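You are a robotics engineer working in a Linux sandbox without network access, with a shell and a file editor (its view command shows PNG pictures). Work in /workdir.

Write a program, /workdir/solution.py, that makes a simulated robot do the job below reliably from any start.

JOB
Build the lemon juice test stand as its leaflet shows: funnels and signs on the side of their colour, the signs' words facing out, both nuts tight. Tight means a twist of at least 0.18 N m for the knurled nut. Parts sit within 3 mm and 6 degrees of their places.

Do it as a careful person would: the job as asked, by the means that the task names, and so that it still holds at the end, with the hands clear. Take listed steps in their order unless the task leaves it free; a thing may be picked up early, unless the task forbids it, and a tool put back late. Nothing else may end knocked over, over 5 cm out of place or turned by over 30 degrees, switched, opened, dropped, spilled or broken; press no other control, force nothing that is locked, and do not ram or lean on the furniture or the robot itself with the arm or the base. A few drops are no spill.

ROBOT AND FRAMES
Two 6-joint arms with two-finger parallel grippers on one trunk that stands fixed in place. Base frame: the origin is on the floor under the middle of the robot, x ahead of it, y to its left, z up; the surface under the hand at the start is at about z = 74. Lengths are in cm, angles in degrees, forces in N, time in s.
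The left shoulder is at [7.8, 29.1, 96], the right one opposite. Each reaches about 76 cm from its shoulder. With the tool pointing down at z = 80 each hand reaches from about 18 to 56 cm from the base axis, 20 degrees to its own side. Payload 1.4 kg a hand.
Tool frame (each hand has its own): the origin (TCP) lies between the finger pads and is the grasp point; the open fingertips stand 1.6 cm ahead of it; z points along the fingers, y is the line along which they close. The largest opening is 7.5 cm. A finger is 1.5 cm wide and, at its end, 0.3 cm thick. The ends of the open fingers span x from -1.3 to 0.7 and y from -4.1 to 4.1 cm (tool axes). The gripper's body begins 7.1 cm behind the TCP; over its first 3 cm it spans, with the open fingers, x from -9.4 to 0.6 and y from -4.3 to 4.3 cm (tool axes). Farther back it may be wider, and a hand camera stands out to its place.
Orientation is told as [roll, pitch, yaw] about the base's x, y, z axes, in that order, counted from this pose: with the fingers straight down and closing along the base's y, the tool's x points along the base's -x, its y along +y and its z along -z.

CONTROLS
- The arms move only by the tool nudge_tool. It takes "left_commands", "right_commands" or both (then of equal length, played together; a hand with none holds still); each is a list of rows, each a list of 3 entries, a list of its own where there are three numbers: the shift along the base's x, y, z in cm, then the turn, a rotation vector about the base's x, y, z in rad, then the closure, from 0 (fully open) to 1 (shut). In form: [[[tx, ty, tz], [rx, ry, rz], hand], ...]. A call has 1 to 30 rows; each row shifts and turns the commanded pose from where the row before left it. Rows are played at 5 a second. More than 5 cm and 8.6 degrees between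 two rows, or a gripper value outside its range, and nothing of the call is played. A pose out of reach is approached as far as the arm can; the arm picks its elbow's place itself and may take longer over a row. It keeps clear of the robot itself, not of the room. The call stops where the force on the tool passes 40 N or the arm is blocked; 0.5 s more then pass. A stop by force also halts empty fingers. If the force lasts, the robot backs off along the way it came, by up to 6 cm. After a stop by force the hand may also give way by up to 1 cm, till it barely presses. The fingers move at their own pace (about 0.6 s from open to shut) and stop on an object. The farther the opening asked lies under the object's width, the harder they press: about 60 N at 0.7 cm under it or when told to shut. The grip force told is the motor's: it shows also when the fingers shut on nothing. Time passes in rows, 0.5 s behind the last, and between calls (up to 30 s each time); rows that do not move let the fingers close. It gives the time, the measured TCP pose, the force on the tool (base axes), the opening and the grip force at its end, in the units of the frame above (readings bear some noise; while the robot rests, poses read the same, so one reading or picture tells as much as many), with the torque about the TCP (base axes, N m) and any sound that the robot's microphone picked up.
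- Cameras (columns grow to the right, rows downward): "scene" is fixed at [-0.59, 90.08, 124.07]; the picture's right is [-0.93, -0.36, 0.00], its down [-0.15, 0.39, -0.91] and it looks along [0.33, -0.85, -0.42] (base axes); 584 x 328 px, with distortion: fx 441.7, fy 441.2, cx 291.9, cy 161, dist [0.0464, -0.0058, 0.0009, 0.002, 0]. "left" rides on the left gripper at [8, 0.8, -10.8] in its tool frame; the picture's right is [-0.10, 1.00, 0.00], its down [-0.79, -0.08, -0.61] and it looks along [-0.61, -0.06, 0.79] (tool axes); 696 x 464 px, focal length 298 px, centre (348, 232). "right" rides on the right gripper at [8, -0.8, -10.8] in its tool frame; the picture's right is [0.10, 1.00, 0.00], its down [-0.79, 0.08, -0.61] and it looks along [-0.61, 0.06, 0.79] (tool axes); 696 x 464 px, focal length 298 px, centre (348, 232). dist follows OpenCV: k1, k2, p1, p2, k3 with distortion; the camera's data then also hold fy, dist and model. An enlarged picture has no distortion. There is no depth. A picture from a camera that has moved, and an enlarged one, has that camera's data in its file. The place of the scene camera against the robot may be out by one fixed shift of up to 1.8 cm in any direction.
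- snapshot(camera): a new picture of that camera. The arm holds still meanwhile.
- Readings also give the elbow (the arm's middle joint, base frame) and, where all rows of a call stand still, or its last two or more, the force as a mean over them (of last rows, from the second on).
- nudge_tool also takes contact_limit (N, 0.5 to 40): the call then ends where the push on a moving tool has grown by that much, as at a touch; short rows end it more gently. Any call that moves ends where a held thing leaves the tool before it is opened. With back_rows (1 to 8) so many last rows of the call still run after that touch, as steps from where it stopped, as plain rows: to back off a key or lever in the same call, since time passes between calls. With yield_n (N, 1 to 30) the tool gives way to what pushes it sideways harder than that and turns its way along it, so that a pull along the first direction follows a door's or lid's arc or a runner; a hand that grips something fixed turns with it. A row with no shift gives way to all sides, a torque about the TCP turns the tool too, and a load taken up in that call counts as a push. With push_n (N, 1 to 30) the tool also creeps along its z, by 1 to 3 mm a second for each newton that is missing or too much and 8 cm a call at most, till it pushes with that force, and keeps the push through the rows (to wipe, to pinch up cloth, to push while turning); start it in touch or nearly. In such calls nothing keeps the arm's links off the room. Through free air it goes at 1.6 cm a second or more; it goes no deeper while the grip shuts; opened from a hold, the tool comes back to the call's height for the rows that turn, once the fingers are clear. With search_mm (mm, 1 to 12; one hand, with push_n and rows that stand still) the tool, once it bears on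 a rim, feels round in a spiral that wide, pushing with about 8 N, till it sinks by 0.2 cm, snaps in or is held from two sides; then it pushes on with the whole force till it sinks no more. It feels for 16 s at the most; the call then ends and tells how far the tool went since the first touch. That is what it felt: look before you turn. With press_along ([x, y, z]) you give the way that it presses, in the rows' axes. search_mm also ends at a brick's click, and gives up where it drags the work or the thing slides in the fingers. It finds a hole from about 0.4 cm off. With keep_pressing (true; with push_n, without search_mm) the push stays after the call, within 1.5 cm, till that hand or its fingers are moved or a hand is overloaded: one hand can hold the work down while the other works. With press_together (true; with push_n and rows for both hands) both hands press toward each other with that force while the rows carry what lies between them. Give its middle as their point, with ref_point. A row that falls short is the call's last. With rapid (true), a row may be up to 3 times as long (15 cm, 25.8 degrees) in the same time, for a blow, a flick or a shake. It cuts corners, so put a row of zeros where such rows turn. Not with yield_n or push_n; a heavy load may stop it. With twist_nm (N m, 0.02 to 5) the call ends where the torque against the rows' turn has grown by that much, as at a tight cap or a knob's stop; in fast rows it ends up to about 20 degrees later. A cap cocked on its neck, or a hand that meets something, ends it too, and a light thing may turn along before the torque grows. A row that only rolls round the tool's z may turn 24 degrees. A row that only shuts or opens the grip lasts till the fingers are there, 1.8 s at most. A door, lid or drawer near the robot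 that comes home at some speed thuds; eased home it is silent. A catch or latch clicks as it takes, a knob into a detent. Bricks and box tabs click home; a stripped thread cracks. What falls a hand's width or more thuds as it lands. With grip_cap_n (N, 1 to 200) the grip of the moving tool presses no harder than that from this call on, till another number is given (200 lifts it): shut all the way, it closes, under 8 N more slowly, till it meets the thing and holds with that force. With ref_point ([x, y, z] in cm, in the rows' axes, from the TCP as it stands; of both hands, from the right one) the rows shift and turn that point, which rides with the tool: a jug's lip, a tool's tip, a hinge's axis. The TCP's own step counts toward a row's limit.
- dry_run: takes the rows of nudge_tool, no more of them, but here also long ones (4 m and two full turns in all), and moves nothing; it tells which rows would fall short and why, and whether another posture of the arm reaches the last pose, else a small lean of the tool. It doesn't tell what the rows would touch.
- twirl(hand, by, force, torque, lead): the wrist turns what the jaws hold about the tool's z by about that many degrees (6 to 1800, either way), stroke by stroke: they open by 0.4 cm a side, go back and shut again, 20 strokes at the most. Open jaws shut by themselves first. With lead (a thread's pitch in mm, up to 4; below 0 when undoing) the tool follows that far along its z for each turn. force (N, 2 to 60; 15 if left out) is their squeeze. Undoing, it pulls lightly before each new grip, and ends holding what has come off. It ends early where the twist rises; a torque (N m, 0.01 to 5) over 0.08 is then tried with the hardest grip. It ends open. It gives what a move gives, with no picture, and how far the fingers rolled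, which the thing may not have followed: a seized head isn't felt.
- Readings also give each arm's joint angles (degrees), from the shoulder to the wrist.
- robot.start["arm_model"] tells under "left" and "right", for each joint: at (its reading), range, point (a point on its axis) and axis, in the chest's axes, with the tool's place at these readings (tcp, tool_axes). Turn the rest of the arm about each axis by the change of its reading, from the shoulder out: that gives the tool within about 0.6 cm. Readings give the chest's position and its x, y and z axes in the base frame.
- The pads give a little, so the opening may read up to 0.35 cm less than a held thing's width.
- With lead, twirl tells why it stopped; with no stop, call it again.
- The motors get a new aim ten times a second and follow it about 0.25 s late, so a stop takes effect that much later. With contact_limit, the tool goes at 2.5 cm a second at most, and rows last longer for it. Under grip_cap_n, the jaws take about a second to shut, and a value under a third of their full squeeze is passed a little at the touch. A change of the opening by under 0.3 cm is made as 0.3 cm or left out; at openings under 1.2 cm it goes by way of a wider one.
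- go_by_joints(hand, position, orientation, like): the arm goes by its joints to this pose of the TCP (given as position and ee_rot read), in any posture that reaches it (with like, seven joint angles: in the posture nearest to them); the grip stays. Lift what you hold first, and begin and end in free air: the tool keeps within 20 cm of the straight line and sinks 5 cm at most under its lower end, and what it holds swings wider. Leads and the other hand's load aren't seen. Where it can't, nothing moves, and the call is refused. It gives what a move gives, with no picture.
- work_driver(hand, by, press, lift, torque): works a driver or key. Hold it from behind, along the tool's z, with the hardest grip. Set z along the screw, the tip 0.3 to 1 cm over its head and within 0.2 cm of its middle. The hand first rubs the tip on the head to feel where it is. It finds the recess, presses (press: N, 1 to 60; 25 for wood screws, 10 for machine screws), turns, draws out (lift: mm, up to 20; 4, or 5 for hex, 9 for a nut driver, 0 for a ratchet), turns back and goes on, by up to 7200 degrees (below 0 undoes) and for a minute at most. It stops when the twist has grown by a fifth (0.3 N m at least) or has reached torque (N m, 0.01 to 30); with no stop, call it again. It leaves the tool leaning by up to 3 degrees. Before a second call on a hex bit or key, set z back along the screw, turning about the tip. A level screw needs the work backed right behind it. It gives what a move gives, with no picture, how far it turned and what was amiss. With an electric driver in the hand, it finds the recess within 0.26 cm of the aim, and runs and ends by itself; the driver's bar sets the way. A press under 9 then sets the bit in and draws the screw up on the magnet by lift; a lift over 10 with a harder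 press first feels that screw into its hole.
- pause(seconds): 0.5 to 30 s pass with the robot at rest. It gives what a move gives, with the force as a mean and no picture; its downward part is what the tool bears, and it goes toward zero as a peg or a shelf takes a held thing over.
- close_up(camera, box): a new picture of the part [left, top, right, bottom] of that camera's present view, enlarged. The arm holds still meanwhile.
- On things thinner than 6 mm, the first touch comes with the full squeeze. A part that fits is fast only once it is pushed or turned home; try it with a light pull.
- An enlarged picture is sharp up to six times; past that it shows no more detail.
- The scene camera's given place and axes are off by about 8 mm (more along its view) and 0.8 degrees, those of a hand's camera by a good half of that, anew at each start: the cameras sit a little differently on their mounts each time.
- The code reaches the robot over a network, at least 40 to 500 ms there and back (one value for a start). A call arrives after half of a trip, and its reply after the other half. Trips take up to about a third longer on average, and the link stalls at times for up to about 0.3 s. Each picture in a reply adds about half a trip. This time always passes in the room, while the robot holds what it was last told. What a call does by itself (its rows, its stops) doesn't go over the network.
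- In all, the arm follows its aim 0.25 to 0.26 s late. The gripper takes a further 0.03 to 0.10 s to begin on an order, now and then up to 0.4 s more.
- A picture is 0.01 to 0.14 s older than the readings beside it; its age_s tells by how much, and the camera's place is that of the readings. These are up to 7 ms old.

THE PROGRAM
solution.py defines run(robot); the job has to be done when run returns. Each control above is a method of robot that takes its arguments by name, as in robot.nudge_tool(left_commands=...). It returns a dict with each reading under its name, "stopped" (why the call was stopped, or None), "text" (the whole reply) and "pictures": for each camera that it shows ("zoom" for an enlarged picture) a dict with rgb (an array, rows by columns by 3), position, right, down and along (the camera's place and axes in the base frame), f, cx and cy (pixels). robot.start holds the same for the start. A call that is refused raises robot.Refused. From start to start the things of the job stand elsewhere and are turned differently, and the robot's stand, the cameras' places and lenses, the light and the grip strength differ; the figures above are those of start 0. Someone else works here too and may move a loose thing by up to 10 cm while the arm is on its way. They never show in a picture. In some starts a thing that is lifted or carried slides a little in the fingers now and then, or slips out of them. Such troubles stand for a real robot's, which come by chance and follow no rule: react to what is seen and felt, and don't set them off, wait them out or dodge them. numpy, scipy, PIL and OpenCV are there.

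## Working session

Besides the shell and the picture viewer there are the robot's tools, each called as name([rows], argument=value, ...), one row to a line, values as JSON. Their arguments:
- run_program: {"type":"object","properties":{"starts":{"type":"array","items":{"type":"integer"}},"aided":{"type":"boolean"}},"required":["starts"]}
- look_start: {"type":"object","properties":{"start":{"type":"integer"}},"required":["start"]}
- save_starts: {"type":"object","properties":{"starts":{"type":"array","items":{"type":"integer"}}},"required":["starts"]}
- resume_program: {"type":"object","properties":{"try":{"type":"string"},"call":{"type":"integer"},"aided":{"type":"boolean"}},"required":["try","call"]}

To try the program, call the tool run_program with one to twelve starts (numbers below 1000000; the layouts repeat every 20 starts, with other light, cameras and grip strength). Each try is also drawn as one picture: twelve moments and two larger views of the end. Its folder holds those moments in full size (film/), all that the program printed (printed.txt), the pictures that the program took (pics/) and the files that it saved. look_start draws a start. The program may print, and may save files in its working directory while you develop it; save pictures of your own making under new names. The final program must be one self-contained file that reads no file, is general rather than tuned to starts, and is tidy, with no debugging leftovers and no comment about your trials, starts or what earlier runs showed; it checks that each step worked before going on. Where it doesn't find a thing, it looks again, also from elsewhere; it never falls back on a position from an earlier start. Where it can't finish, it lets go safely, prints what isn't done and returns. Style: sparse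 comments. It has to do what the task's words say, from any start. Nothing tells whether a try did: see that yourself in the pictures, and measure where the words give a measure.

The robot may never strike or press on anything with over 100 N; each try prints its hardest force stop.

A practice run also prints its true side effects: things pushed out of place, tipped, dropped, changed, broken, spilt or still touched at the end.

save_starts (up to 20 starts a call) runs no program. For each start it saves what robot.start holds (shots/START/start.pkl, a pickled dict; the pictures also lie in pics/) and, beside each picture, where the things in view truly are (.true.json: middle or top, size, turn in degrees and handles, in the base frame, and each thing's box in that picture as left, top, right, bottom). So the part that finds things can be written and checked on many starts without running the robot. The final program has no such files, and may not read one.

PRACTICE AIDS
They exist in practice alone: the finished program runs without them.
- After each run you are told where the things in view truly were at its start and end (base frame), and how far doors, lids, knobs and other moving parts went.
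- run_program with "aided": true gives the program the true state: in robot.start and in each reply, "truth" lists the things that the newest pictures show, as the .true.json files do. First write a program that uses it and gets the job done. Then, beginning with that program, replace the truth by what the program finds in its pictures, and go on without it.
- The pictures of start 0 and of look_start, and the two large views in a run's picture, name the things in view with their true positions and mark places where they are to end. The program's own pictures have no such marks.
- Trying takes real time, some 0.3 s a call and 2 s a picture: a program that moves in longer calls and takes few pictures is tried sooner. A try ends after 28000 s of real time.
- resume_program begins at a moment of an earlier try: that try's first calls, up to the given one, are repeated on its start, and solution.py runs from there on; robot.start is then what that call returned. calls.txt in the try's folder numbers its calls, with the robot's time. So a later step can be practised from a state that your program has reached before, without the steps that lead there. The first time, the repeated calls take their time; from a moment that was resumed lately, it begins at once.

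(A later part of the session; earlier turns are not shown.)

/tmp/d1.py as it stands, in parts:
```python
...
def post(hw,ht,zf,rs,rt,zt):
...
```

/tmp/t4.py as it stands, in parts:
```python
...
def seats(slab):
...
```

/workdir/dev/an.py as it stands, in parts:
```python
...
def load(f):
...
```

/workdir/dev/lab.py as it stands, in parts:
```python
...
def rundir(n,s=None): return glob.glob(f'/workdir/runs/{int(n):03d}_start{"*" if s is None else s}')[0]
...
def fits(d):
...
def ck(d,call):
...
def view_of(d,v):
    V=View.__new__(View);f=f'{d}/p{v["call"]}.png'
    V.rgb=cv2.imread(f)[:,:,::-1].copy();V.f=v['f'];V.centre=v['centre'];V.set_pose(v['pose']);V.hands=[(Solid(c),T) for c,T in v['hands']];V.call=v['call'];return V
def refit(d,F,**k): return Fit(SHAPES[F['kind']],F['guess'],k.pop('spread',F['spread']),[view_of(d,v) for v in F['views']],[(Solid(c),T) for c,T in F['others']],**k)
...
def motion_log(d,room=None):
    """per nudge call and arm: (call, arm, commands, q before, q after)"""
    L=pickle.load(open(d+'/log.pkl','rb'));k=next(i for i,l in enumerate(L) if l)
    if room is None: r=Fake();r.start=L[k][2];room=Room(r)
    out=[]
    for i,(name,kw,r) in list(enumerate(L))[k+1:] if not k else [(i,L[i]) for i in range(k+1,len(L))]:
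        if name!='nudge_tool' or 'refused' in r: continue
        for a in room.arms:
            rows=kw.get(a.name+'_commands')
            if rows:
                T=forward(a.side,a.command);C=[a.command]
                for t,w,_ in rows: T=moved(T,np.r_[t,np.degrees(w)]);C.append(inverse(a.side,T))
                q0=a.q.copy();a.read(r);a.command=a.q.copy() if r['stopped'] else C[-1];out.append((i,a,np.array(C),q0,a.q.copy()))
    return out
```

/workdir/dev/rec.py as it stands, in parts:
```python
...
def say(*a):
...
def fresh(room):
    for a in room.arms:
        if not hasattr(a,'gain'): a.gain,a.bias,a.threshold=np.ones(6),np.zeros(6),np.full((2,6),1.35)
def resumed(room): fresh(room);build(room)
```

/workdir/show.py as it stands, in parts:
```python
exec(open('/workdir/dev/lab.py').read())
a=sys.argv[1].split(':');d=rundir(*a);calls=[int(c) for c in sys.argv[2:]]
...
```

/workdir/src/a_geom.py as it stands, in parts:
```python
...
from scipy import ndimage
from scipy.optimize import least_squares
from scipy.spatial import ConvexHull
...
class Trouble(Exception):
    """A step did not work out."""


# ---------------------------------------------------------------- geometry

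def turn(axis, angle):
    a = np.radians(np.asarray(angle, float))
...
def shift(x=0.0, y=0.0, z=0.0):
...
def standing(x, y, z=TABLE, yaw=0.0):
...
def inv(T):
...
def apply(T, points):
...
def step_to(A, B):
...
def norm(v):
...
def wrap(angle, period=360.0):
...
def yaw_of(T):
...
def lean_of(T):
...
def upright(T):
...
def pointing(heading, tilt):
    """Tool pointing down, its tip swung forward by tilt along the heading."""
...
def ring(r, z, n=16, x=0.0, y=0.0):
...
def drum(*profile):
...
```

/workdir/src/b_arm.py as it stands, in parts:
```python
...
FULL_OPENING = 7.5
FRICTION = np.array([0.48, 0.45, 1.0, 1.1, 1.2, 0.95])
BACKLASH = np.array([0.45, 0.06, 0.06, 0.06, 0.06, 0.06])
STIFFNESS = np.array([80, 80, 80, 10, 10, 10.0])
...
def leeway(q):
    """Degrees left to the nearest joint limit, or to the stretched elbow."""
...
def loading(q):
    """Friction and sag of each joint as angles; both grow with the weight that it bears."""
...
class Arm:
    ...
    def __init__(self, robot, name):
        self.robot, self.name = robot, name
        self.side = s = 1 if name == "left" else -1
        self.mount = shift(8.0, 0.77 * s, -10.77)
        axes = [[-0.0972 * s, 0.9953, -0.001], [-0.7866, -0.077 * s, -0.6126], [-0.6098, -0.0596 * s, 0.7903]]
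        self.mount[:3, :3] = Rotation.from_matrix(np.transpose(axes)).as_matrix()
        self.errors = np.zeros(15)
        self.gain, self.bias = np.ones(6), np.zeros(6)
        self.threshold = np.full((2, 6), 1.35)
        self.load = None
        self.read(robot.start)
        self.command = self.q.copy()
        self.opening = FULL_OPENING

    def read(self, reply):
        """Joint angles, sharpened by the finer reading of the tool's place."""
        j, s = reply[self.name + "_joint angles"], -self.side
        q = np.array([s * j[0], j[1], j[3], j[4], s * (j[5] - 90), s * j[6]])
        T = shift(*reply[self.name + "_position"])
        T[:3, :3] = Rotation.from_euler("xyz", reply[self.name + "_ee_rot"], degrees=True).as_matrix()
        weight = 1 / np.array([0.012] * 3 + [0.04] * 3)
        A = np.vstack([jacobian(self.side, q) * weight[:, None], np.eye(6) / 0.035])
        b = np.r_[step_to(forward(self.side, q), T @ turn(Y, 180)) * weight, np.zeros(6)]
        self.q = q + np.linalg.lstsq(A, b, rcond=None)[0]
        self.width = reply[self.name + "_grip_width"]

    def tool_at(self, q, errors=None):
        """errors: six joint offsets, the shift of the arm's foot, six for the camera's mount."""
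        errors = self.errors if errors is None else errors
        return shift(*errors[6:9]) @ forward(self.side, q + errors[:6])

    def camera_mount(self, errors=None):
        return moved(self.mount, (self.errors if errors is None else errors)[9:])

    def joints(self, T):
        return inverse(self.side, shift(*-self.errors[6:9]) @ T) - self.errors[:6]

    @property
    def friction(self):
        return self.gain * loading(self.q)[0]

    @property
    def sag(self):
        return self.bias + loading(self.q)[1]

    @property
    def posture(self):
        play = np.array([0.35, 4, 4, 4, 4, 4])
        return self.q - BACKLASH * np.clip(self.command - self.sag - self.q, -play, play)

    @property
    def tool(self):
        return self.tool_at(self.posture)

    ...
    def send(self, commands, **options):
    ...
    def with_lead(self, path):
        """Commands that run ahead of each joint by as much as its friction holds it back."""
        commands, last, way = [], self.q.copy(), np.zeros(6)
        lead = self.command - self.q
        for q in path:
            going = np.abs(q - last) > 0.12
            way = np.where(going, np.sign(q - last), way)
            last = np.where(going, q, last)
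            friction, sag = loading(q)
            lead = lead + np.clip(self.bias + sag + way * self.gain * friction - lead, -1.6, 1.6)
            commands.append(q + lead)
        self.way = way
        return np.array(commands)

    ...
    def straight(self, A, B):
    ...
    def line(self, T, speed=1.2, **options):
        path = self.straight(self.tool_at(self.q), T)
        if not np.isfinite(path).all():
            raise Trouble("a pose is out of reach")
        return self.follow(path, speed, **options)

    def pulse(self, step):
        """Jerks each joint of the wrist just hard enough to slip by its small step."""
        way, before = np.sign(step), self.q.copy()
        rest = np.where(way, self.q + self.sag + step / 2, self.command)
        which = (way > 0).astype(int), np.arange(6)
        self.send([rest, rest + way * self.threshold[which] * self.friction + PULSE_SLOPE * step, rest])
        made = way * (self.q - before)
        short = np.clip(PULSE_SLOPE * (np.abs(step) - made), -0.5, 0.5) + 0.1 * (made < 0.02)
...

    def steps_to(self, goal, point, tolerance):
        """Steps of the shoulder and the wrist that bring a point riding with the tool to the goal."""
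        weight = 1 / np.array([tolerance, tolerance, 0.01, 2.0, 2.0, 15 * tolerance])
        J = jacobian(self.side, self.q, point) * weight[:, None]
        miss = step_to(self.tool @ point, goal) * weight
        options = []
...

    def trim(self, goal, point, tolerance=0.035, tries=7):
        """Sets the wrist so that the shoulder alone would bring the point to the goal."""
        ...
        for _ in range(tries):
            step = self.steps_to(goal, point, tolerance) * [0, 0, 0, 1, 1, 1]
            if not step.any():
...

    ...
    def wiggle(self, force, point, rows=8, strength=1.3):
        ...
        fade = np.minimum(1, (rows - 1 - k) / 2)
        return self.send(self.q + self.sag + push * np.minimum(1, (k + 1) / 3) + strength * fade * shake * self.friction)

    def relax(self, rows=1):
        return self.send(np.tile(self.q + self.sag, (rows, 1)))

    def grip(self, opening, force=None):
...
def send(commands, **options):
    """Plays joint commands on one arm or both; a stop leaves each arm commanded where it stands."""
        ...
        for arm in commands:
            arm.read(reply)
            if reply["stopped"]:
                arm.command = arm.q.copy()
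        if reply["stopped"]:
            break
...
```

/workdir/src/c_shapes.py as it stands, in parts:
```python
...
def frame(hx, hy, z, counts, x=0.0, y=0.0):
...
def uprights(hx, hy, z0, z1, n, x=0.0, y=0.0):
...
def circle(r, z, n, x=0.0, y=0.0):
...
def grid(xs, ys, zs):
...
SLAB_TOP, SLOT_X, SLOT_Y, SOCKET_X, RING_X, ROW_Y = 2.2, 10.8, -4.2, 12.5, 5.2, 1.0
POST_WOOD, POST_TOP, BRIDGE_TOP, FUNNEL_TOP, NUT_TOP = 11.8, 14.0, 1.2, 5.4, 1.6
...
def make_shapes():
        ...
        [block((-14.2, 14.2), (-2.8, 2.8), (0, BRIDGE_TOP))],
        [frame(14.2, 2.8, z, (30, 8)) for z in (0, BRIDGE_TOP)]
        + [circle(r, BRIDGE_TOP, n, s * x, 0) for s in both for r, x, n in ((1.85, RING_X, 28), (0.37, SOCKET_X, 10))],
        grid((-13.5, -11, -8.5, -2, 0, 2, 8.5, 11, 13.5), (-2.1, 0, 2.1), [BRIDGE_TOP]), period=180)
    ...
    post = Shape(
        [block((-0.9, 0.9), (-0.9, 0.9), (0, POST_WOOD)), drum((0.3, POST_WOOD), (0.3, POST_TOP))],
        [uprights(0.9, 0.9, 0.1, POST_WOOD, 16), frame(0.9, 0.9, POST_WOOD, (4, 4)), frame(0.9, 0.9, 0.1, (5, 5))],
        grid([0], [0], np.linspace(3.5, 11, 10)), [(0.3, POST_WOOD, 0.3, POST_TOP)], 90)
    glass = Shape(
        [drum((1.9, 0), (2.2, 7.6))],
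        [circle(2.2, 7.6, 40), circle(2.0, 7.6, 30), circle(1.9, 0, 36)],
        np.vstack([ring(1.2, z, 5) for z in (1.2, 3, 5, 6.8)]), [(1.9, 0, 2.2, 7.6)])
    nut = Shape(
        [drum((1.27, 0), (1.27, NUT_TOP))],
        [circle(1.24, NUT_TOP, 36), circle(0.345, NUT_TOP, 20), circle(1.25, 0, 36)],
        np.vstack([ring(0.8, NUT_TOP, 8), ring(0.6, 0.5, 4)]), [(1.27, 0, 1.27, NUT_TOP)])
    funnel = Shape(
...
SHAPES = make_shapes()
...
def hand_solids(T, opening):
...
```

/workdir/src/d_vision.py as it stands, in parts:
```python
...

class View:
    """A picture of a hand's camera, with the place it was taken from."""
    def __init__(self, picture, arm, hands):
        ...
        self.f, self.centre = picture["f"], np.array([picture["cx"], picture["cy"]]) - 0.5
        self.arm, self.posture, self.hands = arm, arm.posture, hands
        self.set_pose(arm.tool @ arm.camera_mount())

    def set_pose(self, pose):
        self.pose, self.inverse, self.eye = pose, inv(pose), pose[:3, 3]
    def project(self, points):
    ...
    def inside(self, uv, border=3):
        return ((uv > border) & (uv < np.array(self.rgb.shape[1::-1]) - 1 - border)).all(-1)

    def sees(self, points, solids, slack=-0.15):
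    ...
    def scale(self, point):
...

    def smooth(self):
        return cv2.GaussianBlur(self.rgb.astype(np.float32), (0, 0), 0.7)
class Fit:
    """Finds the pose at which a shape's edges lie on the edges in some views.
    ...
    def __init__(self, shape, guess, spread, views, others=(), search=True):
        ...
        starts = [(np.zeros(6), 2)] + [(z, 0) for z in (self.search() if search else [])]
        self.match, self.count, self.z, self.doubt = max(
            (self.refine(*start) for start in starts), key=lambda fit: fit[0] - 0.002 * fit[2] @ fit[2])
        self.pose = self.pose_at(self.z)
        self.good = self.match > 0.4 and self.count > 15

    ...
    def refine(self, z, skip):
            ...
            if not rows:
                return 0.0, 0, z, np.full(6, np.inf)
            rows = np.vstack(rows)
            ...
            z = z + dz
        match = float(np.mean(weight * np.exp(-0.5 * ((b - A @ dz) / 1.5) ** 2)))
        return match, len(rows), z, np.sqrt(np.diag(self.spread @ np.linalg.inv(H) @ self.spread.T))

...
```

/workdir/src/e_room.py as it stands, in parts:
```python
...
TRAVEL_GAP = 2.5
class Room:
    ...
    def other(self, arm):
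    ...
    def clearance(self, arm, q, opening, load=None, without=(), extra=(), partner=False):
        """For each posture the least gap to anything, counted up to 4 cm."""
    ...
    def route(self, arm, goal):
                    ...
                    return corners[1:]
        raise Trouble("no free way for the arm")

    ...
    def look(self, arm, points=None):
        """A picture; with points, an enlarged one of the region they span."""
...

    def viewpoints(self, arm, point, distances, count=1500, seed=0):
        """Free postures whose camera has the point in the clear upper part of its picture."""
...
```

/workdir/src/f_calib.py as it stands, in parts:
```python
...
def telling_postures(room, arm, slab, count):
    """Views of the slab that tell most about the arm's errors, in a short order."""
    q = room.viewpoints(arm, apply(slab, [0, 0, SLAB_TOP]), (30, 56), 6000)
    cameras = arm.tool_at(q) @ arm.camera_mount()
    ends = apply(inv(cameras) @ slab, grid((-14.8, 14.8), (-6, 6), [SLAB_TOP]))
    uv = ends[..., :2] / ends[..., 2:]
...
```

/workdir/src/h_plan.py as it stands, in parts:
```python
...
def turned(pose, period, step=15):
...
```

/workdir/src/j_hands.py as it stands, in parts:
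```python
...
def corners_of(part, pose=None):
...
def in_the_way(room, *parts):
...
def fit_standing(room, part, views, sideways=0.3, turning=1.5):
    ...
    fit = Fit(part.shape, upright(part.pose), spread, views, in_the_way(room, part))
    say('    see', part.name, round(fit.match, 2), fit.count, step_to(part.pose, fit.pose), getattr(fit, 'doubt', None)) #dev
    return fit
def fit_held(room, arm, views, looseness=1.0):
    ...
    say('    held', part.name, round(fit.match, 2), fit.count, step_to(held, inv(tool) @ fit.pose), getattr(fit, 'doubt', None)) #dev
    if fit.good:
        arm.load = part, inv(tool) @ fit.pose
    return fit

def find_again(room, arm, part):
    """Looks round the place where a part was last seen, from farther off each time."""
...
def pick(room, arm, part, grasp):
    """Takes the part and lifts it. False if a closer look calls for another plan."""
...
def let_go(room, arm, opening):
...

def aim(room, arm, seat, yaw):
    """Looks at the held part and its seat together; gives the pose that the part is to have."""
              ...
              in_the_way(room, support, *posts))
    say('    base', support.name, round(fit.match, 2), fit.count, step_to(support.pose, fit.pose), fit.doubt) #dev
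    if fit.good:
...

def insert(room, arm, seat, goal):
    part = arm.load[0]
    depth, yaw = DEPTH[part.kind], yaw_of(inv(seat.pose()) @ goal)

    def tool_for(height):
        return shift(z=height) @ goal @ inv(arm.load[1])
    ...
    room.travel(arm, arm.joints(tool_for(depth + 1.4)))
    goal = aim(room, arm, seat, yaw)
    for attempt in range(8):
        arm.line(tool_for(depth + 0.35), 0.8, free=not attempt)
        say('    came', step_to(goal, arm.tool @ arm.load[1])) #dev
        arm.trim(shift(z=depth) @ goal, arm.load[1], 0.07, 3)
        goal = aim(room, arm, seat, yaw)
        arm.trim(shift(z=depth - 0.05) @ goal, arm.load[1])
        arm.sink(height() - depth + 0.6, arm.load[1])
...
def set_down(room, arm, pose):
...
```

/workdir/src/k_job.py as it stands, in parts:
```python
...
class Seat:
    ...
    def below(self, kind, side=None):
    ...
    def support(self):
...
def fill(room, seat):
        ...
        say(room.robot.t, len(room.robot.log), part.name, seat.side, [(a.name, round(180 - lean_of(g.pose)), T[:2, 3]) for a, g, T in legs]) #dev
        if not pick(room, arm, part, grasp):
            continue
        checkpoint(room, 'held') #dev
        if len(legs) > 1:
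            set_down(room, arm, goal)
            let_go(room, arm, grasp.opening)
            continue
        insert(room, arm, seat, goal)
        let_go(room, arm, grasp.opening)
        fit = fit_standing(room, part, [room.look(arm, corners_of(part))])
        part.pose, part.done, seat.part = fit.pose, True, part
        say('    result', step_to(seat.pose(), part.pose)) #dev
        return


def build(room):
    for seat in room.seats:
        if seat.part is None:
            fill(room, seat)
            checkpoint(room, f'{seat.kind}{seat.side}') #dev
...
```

View /workdir/v/a.png

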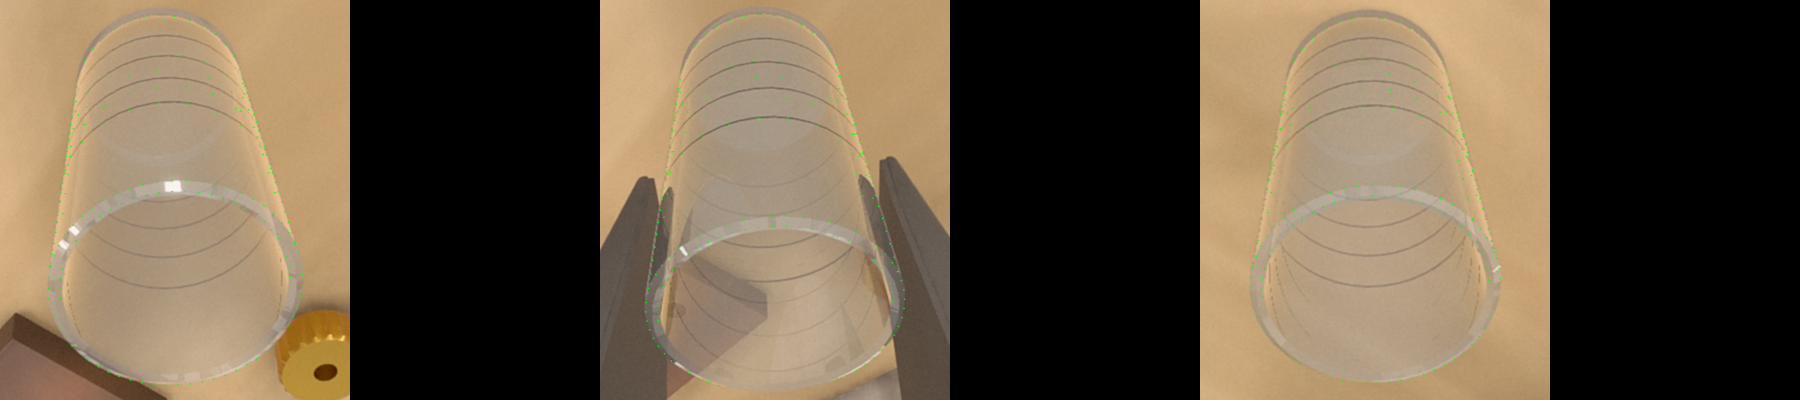

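```bash
cd /workdir && python3 - <<'E'
p='src/c_shapes.py';s=open(p).read()
s=s.replace('''        [drum((1.9, 0), (2.2, 7.6))],
        [circle(2.2, 7.6, 40), circle(2.0, 7.6, 30), circle(1.9, 0, 36)],
        np.vstack([ring(1.2, z, 5) for z in (1.2, 3, 5, 6.8)]), [(1.9, 0, 2.2, 7.6)])''','''        [drum((1.87, 0), (2.2, 7.6))],
        [circle(2.2, 7.6, 40), circle(1.95, 7.6, 30), circle(1.87, 0, 36)]
        + [circle(1.87 + 0.043 * z, z, 12) for z in (1.6, 2.64, 3.68, 4.72)],
        np.vstack([ring(1.2, z, 5) for z in (1.2, 3, 5, 6.8)]), [(1.87, 0, 2.2, 7.6)])''')
s=s.replace('''        [drum((1.27, 0), (1.27, NUT_TOP))],
        [circle(1.24, NUT_TOP, 36), circle(0.345, NUT_TOP, 20), circle(1.25, 0, 36)],
        np.vstack([ring(0.8, NUT_TOP, 8), ring(0.6, 0.5, 4)]), [(1.27, 0, 1.27, NUT_TOP)])''','''        [drum((0.8, 0), (1.25, 0.3), (1.25, NUT_TOP))],
        [circle(1.24, NUT_TOP, 36), circle(0.35, NUT_TOP, 20), circle(1.25, 0.28, 36)],
        np.vstack([ring(0.8, NUT_TOP, 8), ring(0.6, 0.5, 4)]), [(1.29, 0.3, 1.29, NUT_TOP)])''')
s=s.replace('[frame(14.2, 2.8, z, (30, 8)) for z in (0, BRIDGE_TOP)]','[frame(14.19, 2.785, z, (24, 8)) for z in (0, BRIDGE_TOP)]').replace('((1.85, RING_X, 28), (0.37, SOCKET_X, 10))','((1.9, RING_X, 28), (0.35, SOCKET_X, 10))')
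s=s.replace('''drum((0.3, POST_WOOD), (0.3, POST_TOP))],
        [uprights(0.9, 0.9, 0.1, POST_WOOD, 16), frame(0.9, 0.9, POST_WOOD, (4, 4)), frame(0.9, 0.9, 0.1, (5, 5))],
        grid([0], [0], np.linspace(3.5, 11, 10)), [(0.3, POST_WOOD, 0.3, POST_TOP)], 90)''','''drum((0.3, POST_WOOD), (0.3, 13.85), (0.2, POST_TOP))],
        [uprights(0.895, 0.895, 0.1, POST_WOOD, 16), frame(0.895, 0.895, POST_WOOD, (4, 4)), frame(0.9, 0.9, 0.1, (5, 5)),
         circle(0.2, POST_TOP + 0.02, 8)],
        grid([0], [0], np.linspace(3.5, 11, 10)), [(0.293, POST_WOOD, 0.293, 13.85)], 90)''')
open(p,'w').write(s)

p='src/d_vision.py';s=open(p).read()
s=s.replace('self.match, self.count, self.z, self.doubt = max(','self.match, self.weakest, self.z, self.count, self.doubt = max(')
s=s.replace('return 0.0, 0, z, np.full(6, np.inf)','return 0.0, 0.0, z, 0, np.full(6, np.inf)')
s=s.replace('''        match = float(np.mean(weight * np.exp(-0.5 * ((b - A @ dz) / 1.5) ** 2)))
        return match, len(rows), z, np.sqrt''','''        hits = weight * np.exp(-0.5 * ((b - A @ dz) / 1.5) ** 2)
        weakest = eigh(A.T @ (A * hits[:, None]) + 10 * np.eye(6), A.T @ A + 10 * np.eye(6))[0][0]
        return hits.mean(), weakest, z, len(rows), np.sqrt''')
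open(p,'w').write(s)
p='src/a_geom.py';s=open(p).read()
s=s.replace('from scipy.optimize','from scipy.linalg import eigh\nfrom scipy.optimize')
open(p,'w').write(s)

p='src/b_arm.py';s=open(p).read()
s=s.replace('FRICTION = np.array([0.48, 0.45, 1.0, 1.1, 1.2, 0.95])','FRICTION = np.array([0.65, 0.5, 1.06, 1.15, 1.25, 1.0])')
s=s.replace('BACKLASH = np.array([0.45, 0.06, 0.06, 0.06, 0.06, 0.06])','SWING_PLAY, GEAR_GIVE = 0.18, 0.06')
s=s.replace('''        self.read(robot.start)
        self.command = self.q.copy()
''','''        self.read(robot.start, stopped=True)
''')
s=s.replace('''    def read(self, reply):
        """Joint angles, sharpened by the finer reading of the tool's place."""''','''    def read(self, reply, stopped):
        """Joint angles, sharpened by the finer reading of the tool's place and freed of the gears' play."""''')
s=s.replace('''        self.q = q + np.linalg.lstsq(A, b, rcond=None)[0]
''','''        q = q + np.linalg.lstsq(A, b, rcond=None)[0]
        if stopped:
            self.command = q
        strain = self.command - q - loading(q)[1]
        self.q = q - np.r_[np.clip(2 * strain[0], -SWING_PLAY, SWING_PLAY), GEAR_GIVE * strain[1:]]
''')
a=s.index('    @property\n    def posture');b=s.index('    @property\n    def tool(')
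s=s[:a]+'''    @property
    def rest(self):
        """A command that strains nothing but keeps the swing joint's play taken up."""
        return self.q + self.sag + np.eye(6)[0] * np.copysign(0.65 * self.friction[0], self.command[0] - self.q[0])

'''+s[b:]
s=s.replace('return self.tool_at(self.posture)','return self.tool_at(self.q)')
s=s.replace('''        lead = self.command - self.q
        for q''','''        lead = self.command - self.q
        way[0] = np.copysign(0.65, lead[0])
        for q''')
s=s.replace('rest = np.where(way, self.q + self.sag + step / 2, self.command)','rest = np.where(way, self.rest + step / 2, self.command)')
s=s.replace('return self.send(self.q + self.sag + push','return self.send(self.rest + push')
s=s.replace('''    def relax(self, rows=1):
        return self.send(np.tile(self.q + self.sag, (rows, 1)))''','''    def relax(self):
        return self.send([self.rest])''')
s=s.replace('''            arm.read(reply)
            if reply["stopped"]:
                arm.command = arm.q.copy()
''','''            arm.read(reply, reply["stopped"])
''')
s=s.replace('path = self.straight(self.tool_at(self.q), T)','path = self.straight(self.tool, T)')
open(p,'w').write(s)
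p='src/d_vision.py';s=open(p).read()
s=s.replace('arm, arm.posture, hands','arm, arm.q, hands')
open(p,'w').write(s)
p='dev/lab.py';s=open(p).read()
s=s.replace("q0=a.q.copy();a.read(r);a.command=a.q.copy() if r['stopped'] else C[-1];","q0=a.q.copy();a.command=C[-1];a.read(r,r['stopped']);")
open(p,'w').write(s)
E
cat > /tmp/w1.py <<'E'
exec(open('/workdir/dev/lab.py').read())
import collections
R=collections.defaultdict(list)
for run in (22,23,24):
    d=rundir(run)
    for F in fits(d):
        f=refit(d,F,search=F['kind']!='slab');R[F['kind']].append('%.2f/%.2f'%(f.match,f.weakest))
for k,v in R.items(): print(k,*v)
E
python3 /tmp/w1.py
```

```text
sign 0.93/0.87 0.95/0.94 0.96/0.95 0.95/0.92 0.96/0.94 0.97/0.96 0.78/0.70 0.95/0.90 0.97/0.95 0.97/0.96 0.96/0.93 0.93/0.89 0.93/0.87 0.95/0.91 0.91/0.88 0.85/0.73
slab 0.31/0.09 0.86/0.74 0.86/0.71 0.85/0.55 0.82/0.60 0.84/0.62 0.77/0.54 0.84/0.68 0.49/0.12 0.90/0.80 0.89/0.79 0.90/0.79 0.46/0.16 0.15/0.09 0.91/0.78 0.90/0.82 0.89/0.79 0.89/0.79 0.89/0.80 0.90/0.83 0.83/0.58 0.90/0.83 0.92/0.84 0.92/0.88 0.93/0.90 0.32/0.14 0.93/0.90 0.92/0.86 0.93/0.88 0.93/0.90 0.93/0.90 0.93/0.89 0.92/0.87
glass 0.03/0.03 0.49/0.40 0.14/0.10 0.11/0.11 0.79/0.71 0.77/0.63 0.77/0.67 0.71/0.55 0.71/0.56 0.69/0.52 0.72/0.56 0.70/0.53 0.71/0.55 0.71/0.55 0.75/0.61 0.73/0.63 0.75/0.63 0.77/0.71 0.72/0.61 0.71/0.57 0.71/0.51 0.76/0.60
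post 0.85/0.78 0.75/0.53 0.83/0.60 0.78/0.56 0.79/0.69 0.80/0.69 0.86/0.75 0.78/0.65 0.83/0.61 0.67/0.25 0.68/0.18 0.67/0.19 0.71/0.25 0.79/0.45 0.83/0.75 0.00/0.00 0.00/0.00 0.00/0.00 0.00/0.00 0.76/0.67 0.00/0.00 0.85/0.79 0.75/0.63 0.84/0.72 0.80/0.66 0.76/0.57 0.81/0.69 0.55/0.43 0.80/0.70 0.86/0.74 0.87/0.66 0.87/0.76 0.85/0.63 0.87/0.61 0.87/0.60 0.85/0.59 0.83/0.61
bridge 0.86/0.73 0.89/0.79 0.79/0.68 0.85/0.80 0.85/0.79 0.79/0.69 0.65/0.22 0.31/0.16 0.22/0.13 0.35/0.14 0.26/0.16 0.33/0.16 0.40/0.17 0.44/0.19 0.45/0.19
nut 0.80/0.73 0.92/0.88 0.90/0.82 0.92/0.87 0.93/0.86 0.92/0.85 0.92/0.84 0.95/0.93
```

```bash
cd /workdir && python3 - <<'E'
p='src/d_vision.py';s=open(p).read()
s=s.replace('self.good = self.match > 0.4 and self.count > 15','self.good = self.weakest > 0.33 and self.count > 15')
s=s.replace('key=lambda fit: fit[0] - 0.002 * fit[2] @ fit[2])','key=lambda fit: fit[0] + 0.5 * fit[1] - 0.003 * fit[2] @ fit[2])')
open(p,'w').write(s)
p='src/j_hands.py';s=open(p).read()
s=s.replace("round(fit.match, 2), fit.count,","round(fit.match, 2), round(fit.weakest, 2), fit.count,").replace(", getattr(fit, 'doubt', None))",")").replace(", fit.doubt) #dev",") #dev")
s=s.replace('''    if fit.good:
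        arm.load = part, inv(tool) @ fit.pose
    return fit''','''    if fit.good:
        arm.load = part, inv(tool) @ fit.pose
    return fit if fit.good or looseness > 2 else fit_held(room, arm, views, 3.0)''')
open(p,'w').write(s)
p='src/k_job.py';s=open(p).read()
a=s.index('        if not pick(room');b=s.index('        fit = fit_standing(room, part, [room.look(arm, corners_of(part))])')
s=s[:a]+'''        try:
            if not pick(room, arm, part, grasp):
                continue
            if len(legs) > 1:
                set_down(room, arm, goal)
                let_go(room, arm, grasp.opening)
                continue
            insert(room, arm, seat, goal)
        except Trouble as trouble:
            if "left the tool" not in str(trouble):
                raise
            say('    DROP', (arm.tool @ arm.load[1])[:3, 3]) #dev
            part.pose = standing(*(arm.tool @ arm.load[1])[:2, 3])
            arm.load = None
            arm.grip(FULL_OPENING)
            find_again(room, arm, part)
            continue
        let_go(room, arm, grasp.opening)
'''+s[b:]
open(p,'w').write(s)
E
sed -i 's/a.gain,a.bias,a.threshold=np.ones(6),np.zeros(6),np.full((2,6),1.35)$/a.gain,a.bias,a.threshold=np.ones(6),np.zeros(6),np.full((2,6),1.35)/' dev/rec.py
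python3 mk.py from=19:49 dev/n1.py
```

```text
runs/019_start0/ck_0049_survey.pkl
```

resume_program(try="019_start0", call=49, aided=true)

```text
start 0: the program ran to its end; ended at 430 s after 194 calls; force stops 0; side effects: jt bridge is still touched; picture: runs/025_start0/film.png
truly, at the start (base frame, cm): marble slab middle [44.0, 4.0, 75.1], turned -101.0 degrees; funnel bridge middle [30.9, 4.5, 74.6], turned -90.0 degrees; square post middle [52.0, 36.6, 81.4], turned -79.0 degrees; test glass middle [27.8, 44.2, 77.8], turned -43.0 degrees; blue sign middle [47.8, 27.7, 77.7], turned -79.0 degrees; blue funnel middle [66.7, -37.2, 76.7], turned -74.0 degrees; pip sieve middle [36.3, -21.1, 75.6], turned 177.0 degrees; reamer cone middle [21.5, 0.7, 76.7], turned 163.0 degrees; square post middle [53.3, 29.5, 81.4], turned -79.0 degrees; test glass middle [27.2, 35.1, 77.8], turned 159.0 degrees; red sign middle [46.1, 36.3, 77.7], turned -79.0 degrees; red funnel middle [53.4, -21.8, 76.7], turned -118.0 degrees; pip sieve middle [30.1, -34.3, 75.6], turned -23.0 degrees; reamer cone middle [40.6, -33.1, 76.7], turned -130.0 degrees; knurled nut middle [35.6, 23.3, 74.8], turned -103.0 degrees; knurled nut middle [23.8, 7.9, 74.8], turned 1.0 degrees
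truly, at the end (base frame, cm): marble slab middle [44.0, 4.0, 75.1], turned -101.0 degrees; funnel bridge middle [44.9, 3.5, 89.6], turned -101.0 degrees; square post middle [47.3, 16.1, 81.6], turned -101.0 degrees; test glass middle [27.8, 44.2, 77.8], turned -43.0 degrees; blue sign middle [47.8, 27.7, 77.7], turned -79.0 degrees; blue funnel middle [66.7, -37.2, 76.7], turned -74.0 degrees; pip sieve middle [36.3, -21.1, 75.6], turned 177.0 degrees; reamer cone middle [21.5, 0.7, 76.7], turned 163.0 degrees; square post middle [42.6, -8.5, 81.6], turned -101.0 degrees; test glass middle [27.2, 35.1, 77.8], turned 159.0 degrees; red sign middle [46.1, 36.4, 77.7], turned -79.0 degrees; red funnel middle [53.4, -21.8, 76.7], turned -118.0 degrees; pip sieve middle [30.1, -34.3, 75.6], turned -23.0 degrees; reamer cone middle [40.6, -33.1, 76.7], turned -130.0 degrees; knurled nut middle [35.6, 23.3, 74.8], turned -103.0 degrees; knurled nut middle [23.8, 7.9, 74.8], turned 1.0 degrees
st):
  File "solution.py", line 1692, in run
    if STATE: resumed(loads(zlib.decompress(base64.b64decode(STATE[1])),r))
              ~~~~~~~^^^^^^^^^^^^^^^^^^^^^^^^^^^^^^^^^^^^^^^^^^^^^^^^^^^^^^
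  File "solution.py", line 1711, in resumed
    if seat.kind in('post','bridge'): fill(room,seat)
                                      ~~~~^^^^^^^^^^^
  File "solution.py", line 1599, in fill
    insert(room, arm, seat, goal)
    ~~~~~~^^^^^^^^^^^^^^^^^^^^^^^
  File "solution.py", line 1542, in insert
    raise Trouble(f"the {part.name} does not go in")
<run_path>.Trouble: the bridge does not go in
```

```bash
cd /workdir && grep -v 'held\|trim' runs/025*/say.txt | cut -c1-200
```

```text
0 50 post 1 [('left', 21, [41.46, -8.31]))]
    see post 0.83 0.74 60 [ 0.29  0.06  0.04  0.1   0.11 -0.43]
    came [-0.05  0.03 -0.04 -0.18  0.2   0.03]
    width 1.74
    base slab 0.91 0.82 253 [ 0.1  -0.32  0.37 -0.83  0.28 -0.09]
    came [-0.24  0.    1.81  0.23  0.38 -0.13]
    base slab 0.92 0.88 226 [ 0.01 -0.02  0.04  0.04  0.03  0.01]
    probe 1.6 [0.02 0.01 0.32 1.17 0.72 0.07]
    down [ 0.09 -0.03  0.15  1.18  0.63  0.11]
    base slab 0.92 0.87 228 [-0.01 -0.15 -0.05 -0.18 -0.04 -0.24]
    seen [ 0.1   0.03 -0.04  1.47  0.91  0.21]
    TRUE [('square post', [52.0, 36.7, 81.4], -79.0, 0), ('square post', [42.8, -8.6, 81.6], -101.0, 2)]
    see post 0.82 0.74 63 [ 0.05  0.02 -0.15 -0.83  0.12  0.16]
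    result [ 0.19  0.18 -0.04  0.14 -0.14  0.51]
176.1 84 post -1 [('left', 7, [46.12, 15.79]))]
    see post 0.75 0.66 77 [0.33 0.07 0.18 0.24 0.29 1.6 ]
    came [ 0.01 -0.02  0.   -0.03 -0.06 -0.22]
    width 1.74
    base slab 0.93 0.88 324 [-0.03  0.32 -0.13  0.54  0.09  0.22]
    came [-0.03 -0.06  1.79 -0.23  0.13  0.07]
    base slab 0.93 0.87 293 [ 0.05  0.02 -0.04  0.22 -0.13 -0.07]
    probe 1.6 [ 0.01 -0.06  1.06 -0.18  0.46  0.22]
    down [ 0.06 -0.05 -0.15 -0.26  0.38  0.29]
    base slab 0.92 0.88 279 [ 0.02 -0.05 -0.03 -0.09 -0.03 -0.03]
    seen [-0.01  0.01 -0.15  0.03  0.77  0.38]
    TRUE [('square post', [47.4, 16.1, 81.6], -100.0, 0), ('square post', [42.6, -8.5, 81.6], -101.0, 0)]
    see post 0.86 0.78 64 [-0.03  0.01 -0.01 -0.29  0.14  0.06]
    result [-0.1   0.07 -0.12  0.   -0.05  0.46]
228.2 115 bridge 0 [('left', 7, [43.89,  3.85]))]
    see bridge 0.39 0.13 112 [ 0.08  0.08  0.15 -0.08  0.    0.75]
    found again [29.8  -1.48]
260.5 125 bridge 0 [('left', 7, [43.89,  3.85]))]
    see bridge 0.85 0.76 112 [ 0.07 -0.24  0.28 -1.16  0.08  0.14]
    came [ 0.13 -0.12  0.07 -0.34 -0.29  0.06]
    width 5.55
    base slab 0.0 0.0 0 [ 0.    0.    0.    0.29 -0.19  0.  ]
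    came [ 0.22 -0.1   2.55 -0.23 -0.12  0.13]
    base slab 0.0 0.0 0 [ 0.    0.    0.    0.29 -0.19  0.  ]
    probe 2.2 [ 0.02 -0.04  2.29 -0.14  0.45  0.13]
    wiggle [ 0.02 -0.05  2.33 -0.08  0.47  0.11]
    base slab 0.0 0.0 0 [ 0.    0.    0.    0.29 -0.19  0.  ]
    seen [ 0.02 -0.07  2.32 -1.03  0.69  0.05]
    TRUE [('funnel bridge', [45.0, 3.6, 89.2], -101.0, 1)]
    came [ 0.03 -0.1   2.54 -0.22 -0.01  0.21]
    base slab 0.0 0.0 0 [ 0.    0.    0.    0.29 -0.19  0.  ]
    probe 2.2 [ 0.16 -0.19  1.85  0.09  0.51 -0.36]
    wiggle [-0.07 -0.09  1.24  0.73  1.28 -0.43]
    down [ 0.07 -0.05  1.3   0.04 -0.13 -0.44]
    base slab 0.85 0.48 26 [ 0.01  0.01 -0.02  0.19 -0.17 -0.48]
    seen [ 0.06  0.    1.23  3.27 -0.55  0.03]
    TRUE [('funnel bridge', [45.0, 3.6, 88.1], -101.0, 5)]
    came [ 0.04 -0.15  2.49  0.05 -0.03 -0.27]
    base slab 0.0 0.0 0 [ 0.    0.    0.    0.11 -0.02  0.  ]
    probe 2.2 [-0.02 -0.01  2.29  0.7   0.22  0.17]
    wiggle [ 0.03 -0.04  2.31  0.67  0.15  0.15]
    base slab 0.0 0.0 0 [ 0.    0.    0.    0.11 -0.02  0.  ]
    seen [ 0.02 -0.07  2.31 -1.21  0.52  0.07]
    TRUE [('funnel bridge', [44.9, 3.6, 89.2], -101.0, 0)]
    came [ 0.11 -0.14  2.58 -0.38  0.17  0.21]
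    base slab 0.0 0.0 0 [ 0.    0.    0.    0.11 -0.02  0.  ]
    probe 2.2 [ 0.23 -0.28  2.35 -0.19  0.34  0.18]
    wiggle [ 0.14 -0.3   2.33 -0.18  0.51  0.14]
    base slab 0.98 0.98 19 [ 0.   -0.   -0.    0.1  -0.02 -0.02]
    seen [ 0.14 -0.29  2.34 -1.26  0.8   0.12]
    TRUE [('funnel bridge', [45.1, 3.3, 89.2], -101.0, 0)]
    came [ 0.02  0.07  2.43 -0.37  0.27  0.12]
    base slab 0.98 0.98 20 [ 0.01 -0.   -0.    0.03 -0.01  0.13]
    probe 2.2 [-0.06 -0.1   2.32 -1.23  0.51 -0.23]
    wiggle [-0.07 -0.11  2.32 -1.2   0.58 -0.24]
    base slab 0.0 0.0 0 [ 0.02 -0.   -0.   -0.03  0.01 -0.02]
    seen [-0.06 -0.12  2.32 -1.36  0.57 -0.24]
    TRUE [('funnel bridge', [44.9, 3.5, 89.2], -101.0, 0)]
    came [ 0.17 -0.18  2.63 -0.44  0.03  0.13]
    base slab 0.0 0.0 0 [ 0.    0.    0.   -0.03  0.   -0.  ]
    probe 2.2 [ 0.05 -0.1   2.35  0.21  0.58  0.04]
    wiggle [ 0.05 -0.17  2.39  0.18  0.68  0.07]
    base slab 0.98 0.98 14 [ 0.02 -0.   -0.   -0.05  0.01 -0.1 ]
    seen [ 0.05 -0.2   2.39 -1.3   1.    0.01]
    TRUE [('funnel bridge', [44.9, 3.4, 89.2], -101.0, 1)]
    came [ 0.13 -0.45  2.81 -0.79 -0.07 -0.22]
    base slab 0.98 0.97 21 [-0.06  0.01  0.01 -0.02  0.    0.01]
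    probe 2.2 [ 0.13 -0.17  2.39  0.65  0.38  0.03]
    wiggle [ 0.06 -0.19  2.37  0.72  0.57  0.05]
    base slab 0.98 0.98 20 [ 0.1  -0.02 -0.02 -0.03  0.01 -0.15]
    seen [-0.04 -0.22  2.37 -1.05  0.83  0.15]
    TRUE [('funnel bridge', [44.9, 3.4, 89.2], -101.0, 0)]
    came [ 0.   -0.21  2.59 -0.31  0.13 -0.15]
    base slab 0.98 0.98 21 [-0.08  0.02  0.01  0.04 -0.02  0.05]
    probe 2.2 [-0.14  0.04  2.39  0.59  0.99 -0.02]
    wiggle [-0.22  0.07  2.36  0.71  1.08  0.01]
    base slab 0.0 0.0 0 [ 0.    0.    0.   -0.01  0.01  0.  ]
    seen [-0.23  0.03  2.34 -1.14  1.49  0.04]
    TRUE [('funnel bridge', [44.7, 3.7, 89.2], -101.0, 1)]
Traceback (most recent call last):
  File "solution.py", line 1692, in run
    if STATE: resumed(loads(zlib.decompress(base64.b64decode(STATE[1])),r))
              ~~~~~~~^^^^^^^^^^^^^^^^^^^^^^^^^^^^^^^^^^^^^^^^^^^^^^^^^^^^^^
  File "solution.py", line 1711, in resumed
    if seat.kind in('post','bridge'): fill(room,seat)
                                      ~~~~^^^^^^^^^^^
  File "solution.py", line 1599, in fill
    insert(room, arm, seat, goal)
    ~~~~~~^^^^^^^^^^^^^^^^^^^^^^^
  File "solution.py", line 1542, in insert
    raise Trouble(f"the {part.name} does not go in")
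<run_path>.Trouble: the bridge does not go in
```

```bash
cd /workdir && python3 - <<'E'
p='src/e_room.py';s=open(p).read()
a=s.index('    def viewpoints');
s=s[:a]+'''    def viewpoints(self, arm, point, distances, count=1500, tilts=(-8, 48), partner=False):
        """Free postures whose camera has the point in the clear upper part of its picture."""
        rng = np.random.default_rng(0)
        bearing = np.degrees(np.arctan2(point[1] - 30 * arm.side, point[0] - 6))
        R = pointing(bearing + rng.uniform(-65, 65, count), rng.uniform(*tilts, count))
        R = R @ turn(X, rng.uniform(-15, 15, count))
        ray = turn(Y, rng.uniform(-14, 14, count)) @ turn(X, rng.uniform(17, 25, count))
        seen = (R @ arm.camera_mount() @ ray @ shift(z=rng.uniform(*distances, count)))[:, :3, 3]
        q = arm.joints(shift(*(point - seen).T) @ R)
        q = q[(leeway(q) > 3) & (np.abs(q[:, 0]) < 85) & (q[:, 1] > -40)]
        return q[self.clearance(arm, q, arm.opening, arm.load, partner=partner) > TRAVEL_GAP] if len(q) else q

    def watch(self, arm, targets, distances, tilts, hidden_by=()):
        """Brings an arm to where its camera sees most of the edges of the targets, each (shape, pose)."""
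        mate = self.other(arm)
        middle = np.mean([apply(pose, shape.edges[:, :3]).mean(0) for shape, pose in targets], 0)
        q = self.viewpoints(arm, middle, distances, 2500, tilts, partner=True)[:150]
        solids = list(hidden_by) + hand_solids(mate.tool, mate.width) + [(s, T) for shape, T in targets for s in shape.solids]
        worth = []
        for tool in arm.tool_at(q):
            eye = Eye(tool @ arm.camera_mount())
            blockers = solids + hand_solids(tool, arm.opening)
            seen = [eye.inside(eye.project(P), 12) & eye.sees(P, blockers, -0.1)
                    for P in (apply(pose, shape.edges[::3, :3]) for shape, pose in targets)]
            worth.append(np.prod([s.mean() for s in seen]) ** (2 / len(seen)) * eye.scale(middle))
        for best in np.argsort(worth)[::-1][:6]:
            try:
                return self.travel(arm, q[best])
            except NoWay:
                continue
        raise NoWay("no place to look from")
'''
s=s.replace('raise Trouble("no free way for the arm")','raise NoWay("no free way for the arm")')
open(p,'w').write(s)
p='src/f_calib.py';s=open(p).read()
s=s.replace('''(30, 56), 6000)
''','''(30, 56), 6000)
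    q = q[(np.abs(q[:, 0]) < 65) & (q[:, 1] > -15)]
''')
open(p,'w').write(s)
p='src/a_geom.py';s=open(p).read()
s=s.replace('''    """A step did not work out."""
''','''    """A step did not work out."""


class NoWay(Trouble):
    """A move can't be made; the arm has not stirred."""
''')
open(p,'w').write(s)
p='src/d_vision.py';s=open(p).read()
a=s.index('class View:');b=s.index('    def set_pose')
s=s[:a]+'''class Eye:
    """A hand's camera at some pose."""
    f, centre, size = 298.0, np.array([347.5, 231.5]), np.array([696, 464])

    def __init__(self, pose):
        self.set_pose(pose)

'''+s[b:]
s=s.replace("(uv < np.array(self.rgb.shape[1::-1]) - 1 - border)","(uv < self.size - 1 - border)")
s=s.replace('''    def smooth(self):''','''
class View(Eye):
    """A picture of a hand's camera, with the place it was taken from."""

    def __init__(self, picture, arm, hands):
        super().__init__(arm.tool @ arm.camera_mount())
        self.rgb, self.size = picture["rgb"], np.array(picture["rgb"].shape[1::-1])
        self.f, self.centre = picture["f"], np.array([picture["cx"], picture["cy"]]) - 0.5
        self.arm, self.posture, self.hands = arm, arm.q, hands

    def smooth(self):''')
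open(p,'w').write(s)
p='dev/lab.py';s=open(p).read()
s=s.replace("V.f=v['f'];","V.size=np.array(V.rgb.shape[1::-1]);V.f=v['f'];")
open(p,'w').write(s)

p='src/b_arm.py';s=open(p).read()
s=s.replace('def steps_to(self, goal, point, tolerance):','def steps_to(self, goal, point, tolerance, radius):')
s=s.replace('2.0, 2.0, 15 * tolerance])','2.0, 2.0, min(3.0, np.degrees(tolerance / radius))])')
s=s.replace('def trim(self, goal, point, tolerance=0.035, tries=7):','def trim(self, goal, point, tolerance=0.035, tries=7, radius=3.0):')
s=s.replace('self.steps_to(goal, point, tolerance) *','self.steps_to(goal, point, tolerance, radius) *')
open(p,'w').write(s)

p='src/j_hands.py';s=open(p).read()
a=s.index('def aim(');b=s.index('def insert(')
s=s[:a]+'''def fit_support(room, support, views, shape=None, apart=()):
    fit = Fit(shape or support.shape, upright(support.pose), [0.25, 0.25, 0.2, 0.6, 0.6, 0.7], views,
              in_the_way(room, support, *apart))
    say('    base', support.name, round(fit.match, 2), round(fit.weakest, 2), fit.count, step_to(support.pose, fit.pose)) #dev
    if fit.good:
        support.pose = fit.pose
    return fit


def aim(room, arm, seat, yaw):
    """Looks at the held part and its seat together; gives the pose that the part is to have."""
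    part, held = arm.load
    if part.kind == "bridge":
        return aim_from_aside(room, arm, seat, yaw)
    views = [room.look(arm)] if seat.support.kind in ("slab", "bridge") else []
    views.append(room.look(arm, np.vstack([corners_of(part, arm.tool @ held), corners_of(part, seat.pose())])))
    fit_held(room, arm, views[-1:], 0.7)
    fit_support(room, seat.support, views)
    return seat.pose() @ turn(Z, yaw)


def aim_from_aside(room, arm, seat, yaw):
    """The bridge hides the posts from the hand that holds it, so the other hand looks."""
    fit_held(room, arm, [room.look(arm)], 0.7)
    part, pose = arm.load[0], arm.tool @ arm.load[1]
    posts = [seat.below("post", s) for s in (-1, 1)]
    views = [room.look(room.other(arm), points) for points in (
        np.vstack([corners_of(part, pose), corners_of(seat.support)]),
        *(apply(post.pose, ring(4, POST_TOP)) for post in posts))]
    fit_support(room, seat.support, views, SHAPES["frame"], posts)
    fit = Fit(part.shape, pose, [0.3, 0.3, 0.3, 0.8, 0.8, 0.8], views, in_the_way(room, part))
    say('    aside', round(fit.match, 2), round(fit.weakest, 2), fit.count, step_to(pose, fit.pose)) #dev
    return (pose @ inv(fit.pose) if fit.good else np.eye(4)) @ seat.pose() @ turn(Z, yaw)


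'''+s[b:]
s=s.replace('''    goal = aim(room, arm, seat, yaw)
    for attempt''','''    if part.kind == "bridge":
        room.watch(room.other(arm), [(part.shape, arm.tool @ arm.load[1]), (SHAPES["frame"], seat.support.pose)], (22, 36), (45, 90))
    goal = aim(room, arm, seat, yaw)
    for attempt''')
s=s.replace("yaw_of(inv(seat.pose()) @ goal)\n","yaw_of(inv(seat.pose()) @ goal)\n    radius = part.shape.radius if part.shape.period else 0.1\n")
s=s.replace("arm.load[1], 0.07, 3)","arm.load[1], 0.07, 3, radius)").replace("arm.trim(shift(z=depth - 0.05) @ goal, arm.load[1])","arm.trim(shift(z=depth - 0.05) @ goal, arm.load[1], radius=radius)")
open(p,'w').write(s)
E
cat > /tmp/w2.py <<'E'
exec(open('/workdir/dev/lab.py').read())
def say(*a): print(*a)
room=ck(rundir(22),379)
for a in room.arms: a.gain,a.bias=np.ones(6),np.zeros(6)
arm=room.arms[0];seat=room.seats[6];part=arm.load[0]
goal=min(turned(seat.pose(),180),key=lambda T:abs(wrap(yaw_of(T)-yaw_of(part.pose))))
arm.q=arm.joints(shift(z=3.6)@goal@inv(arm.load[1]))
def travel(a,q): print(room.route(a,q),(a.tool_at(q)@a.mount)[:3,3],lean_of(a.tool_at(q)))
room.travel=travel
t=time.time();room.watch(room.arms[1],[(part.shape, arm.tool @ arm.load[1]), (SHAPES["frame"], seat.support.pose)], (22, 36), (45, 90));print(time.time()-t)
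E
python3 /tmp/w2.py; python3 mk.py from=19:49 dev/n1.py
```

```text
[[ -4.58 -29.97 134.18  29.3   -0.45   3.22]
 [ 44.93 -19.64 148.98 -20.78  -6.54   4.14]
 [ 44.93  -7.9  157.71 -41.25  -6.54   4.14]] [ 22.4  -12.42  87.44] 110.4213962917776
2.0891096591949463
runs/019_start0/ck_0049_survey.pkl
```

```bash
cd /workdir && python3 - <<'E'
p='src/e_room.py';s=open(p).read()
s=s.replace('''        q = self.viewpoints(arm, middle, distances, 2500, tilts, partner=True)[:150]
''','''        q = self.viewpoints(arm, middle, distances, 2500, tilts, partner=True)
        sight = (arm.tool_at(q) @ arm.mount)[:, :3, 3] - middle
        q = q[sight[:, 2] > 0.45 * norm(sight)][:150]
''')
open(p,'w').write(s)
E
sed -i 's/(22, 36), (45, 90))/(22, 36), (30, 80))/' src/j_hands.py /tmp/w2.py; python3 /tmp/w2.py; python3 mk.py from=19:49 dev/n1.py
```

```text
[[ 17.28   7.54 102.25  36.86 -27.46 -21.49]] [ 34.2  -23.17 100.55] 140.42601194938143
2.129530668258667
runs/019_start0/ck_0049_survey.pkl
```

resume_program(try="019_start0", call=49, aided=true)

```text
start 0: the program ran to its end; ended at 790 s after 269 calls; force stops 0; side effects: none; picture: runs/026_start0/film.png
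truly, at the start (base frame, cm): marble slab middle [44.0, 4.0, 75.1], turned -101.0 degrees; funnel bridge middle [30.9, 4.5, 74.6], turned -90.0 degrees; square post middle [52.0, 36.6, 81.4], turned -79.0 degrees; test glass middle [27.8, 44.2, 77.8], turned -43.0 degrees; blue sign middle [47.8, 27.7, 77.7], turned -79.0 degrees; blue funnel middle [66.7, -37.2, 76.7], turned -74.0 degrees; pip sieve middle [36.3, -21.1, 75.6], turned 177.0 degrees; reamer cone middle [21.5, 0.7, 76.7], turned 163.0 degrees; square post middle [53.3, 29.5, 81.4], turned -79.0 degrees; test glass middle [27.2, 35.1, 77.8], turned 159.0 degrees; red sign middle [46.1, 36.3, 77.7], turned -79.0 degrees; red funnel middle [53.4, -21.8, 76.7], turned -118.0 degrees; pip sieve middle [30.1, -34.3, 75.6], turned -23.0 degrees; reamer cone middle [40.6, -33.1, 76.7], turned -130.0 degrees; knurled nut middle [35.6, 23.3, 74.8], turned -103.0 degrees; knurled nut middle [23.8, 7.9, 74.8], turned 1.0 degrees
truly, at the end (base frame, cm): marble slab middle [44.0, 4.0, 75.1], turned -101.0 degrees; funnel bridge middle [45.1, 3.7, 87.0], turned -101.0 degrees; square post middle [47.4, 16.0, 81.6], turned -101.0 degrees; test glass middle [27.8, 44.2, 77.8], turned -43.0 degrees; blue sign middle [47.8, 27.7, 77.7], turned -79.0 degrees; blue funnel middle [66.7, -37.2, 76.7], turned -74.0 degrees; pip sieve middle [36.3, -21.1, 75.6], turned 177.0 degrees; reamer cone middle [21.5, 0.7, 76.7], turned 163.0 degrees; square post middle [42.7, -8.5, 81.6], turned -101.0 degrees; test glass middle [27.2, 35.1, 77.8], turned 159.0 degrees; red sign middle [46.1, 36.3, 77.7], turned -79.0 degrees; red funnel middle [53.4, -21.8, 76.7], turned -118.0 degrees; pip sieve middle [30.1, -34.3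, 75.6], turned -23.0 degrees; reamer cone middle [40.6, -33.1, 76.7], turned -130.0 degrees; knurled nut middle [47.4, 16.0, 88.9], turned -102.0 degrees; knurled nut middle [23.8, 7.9, 74.8], turned 1.0 degrees
```

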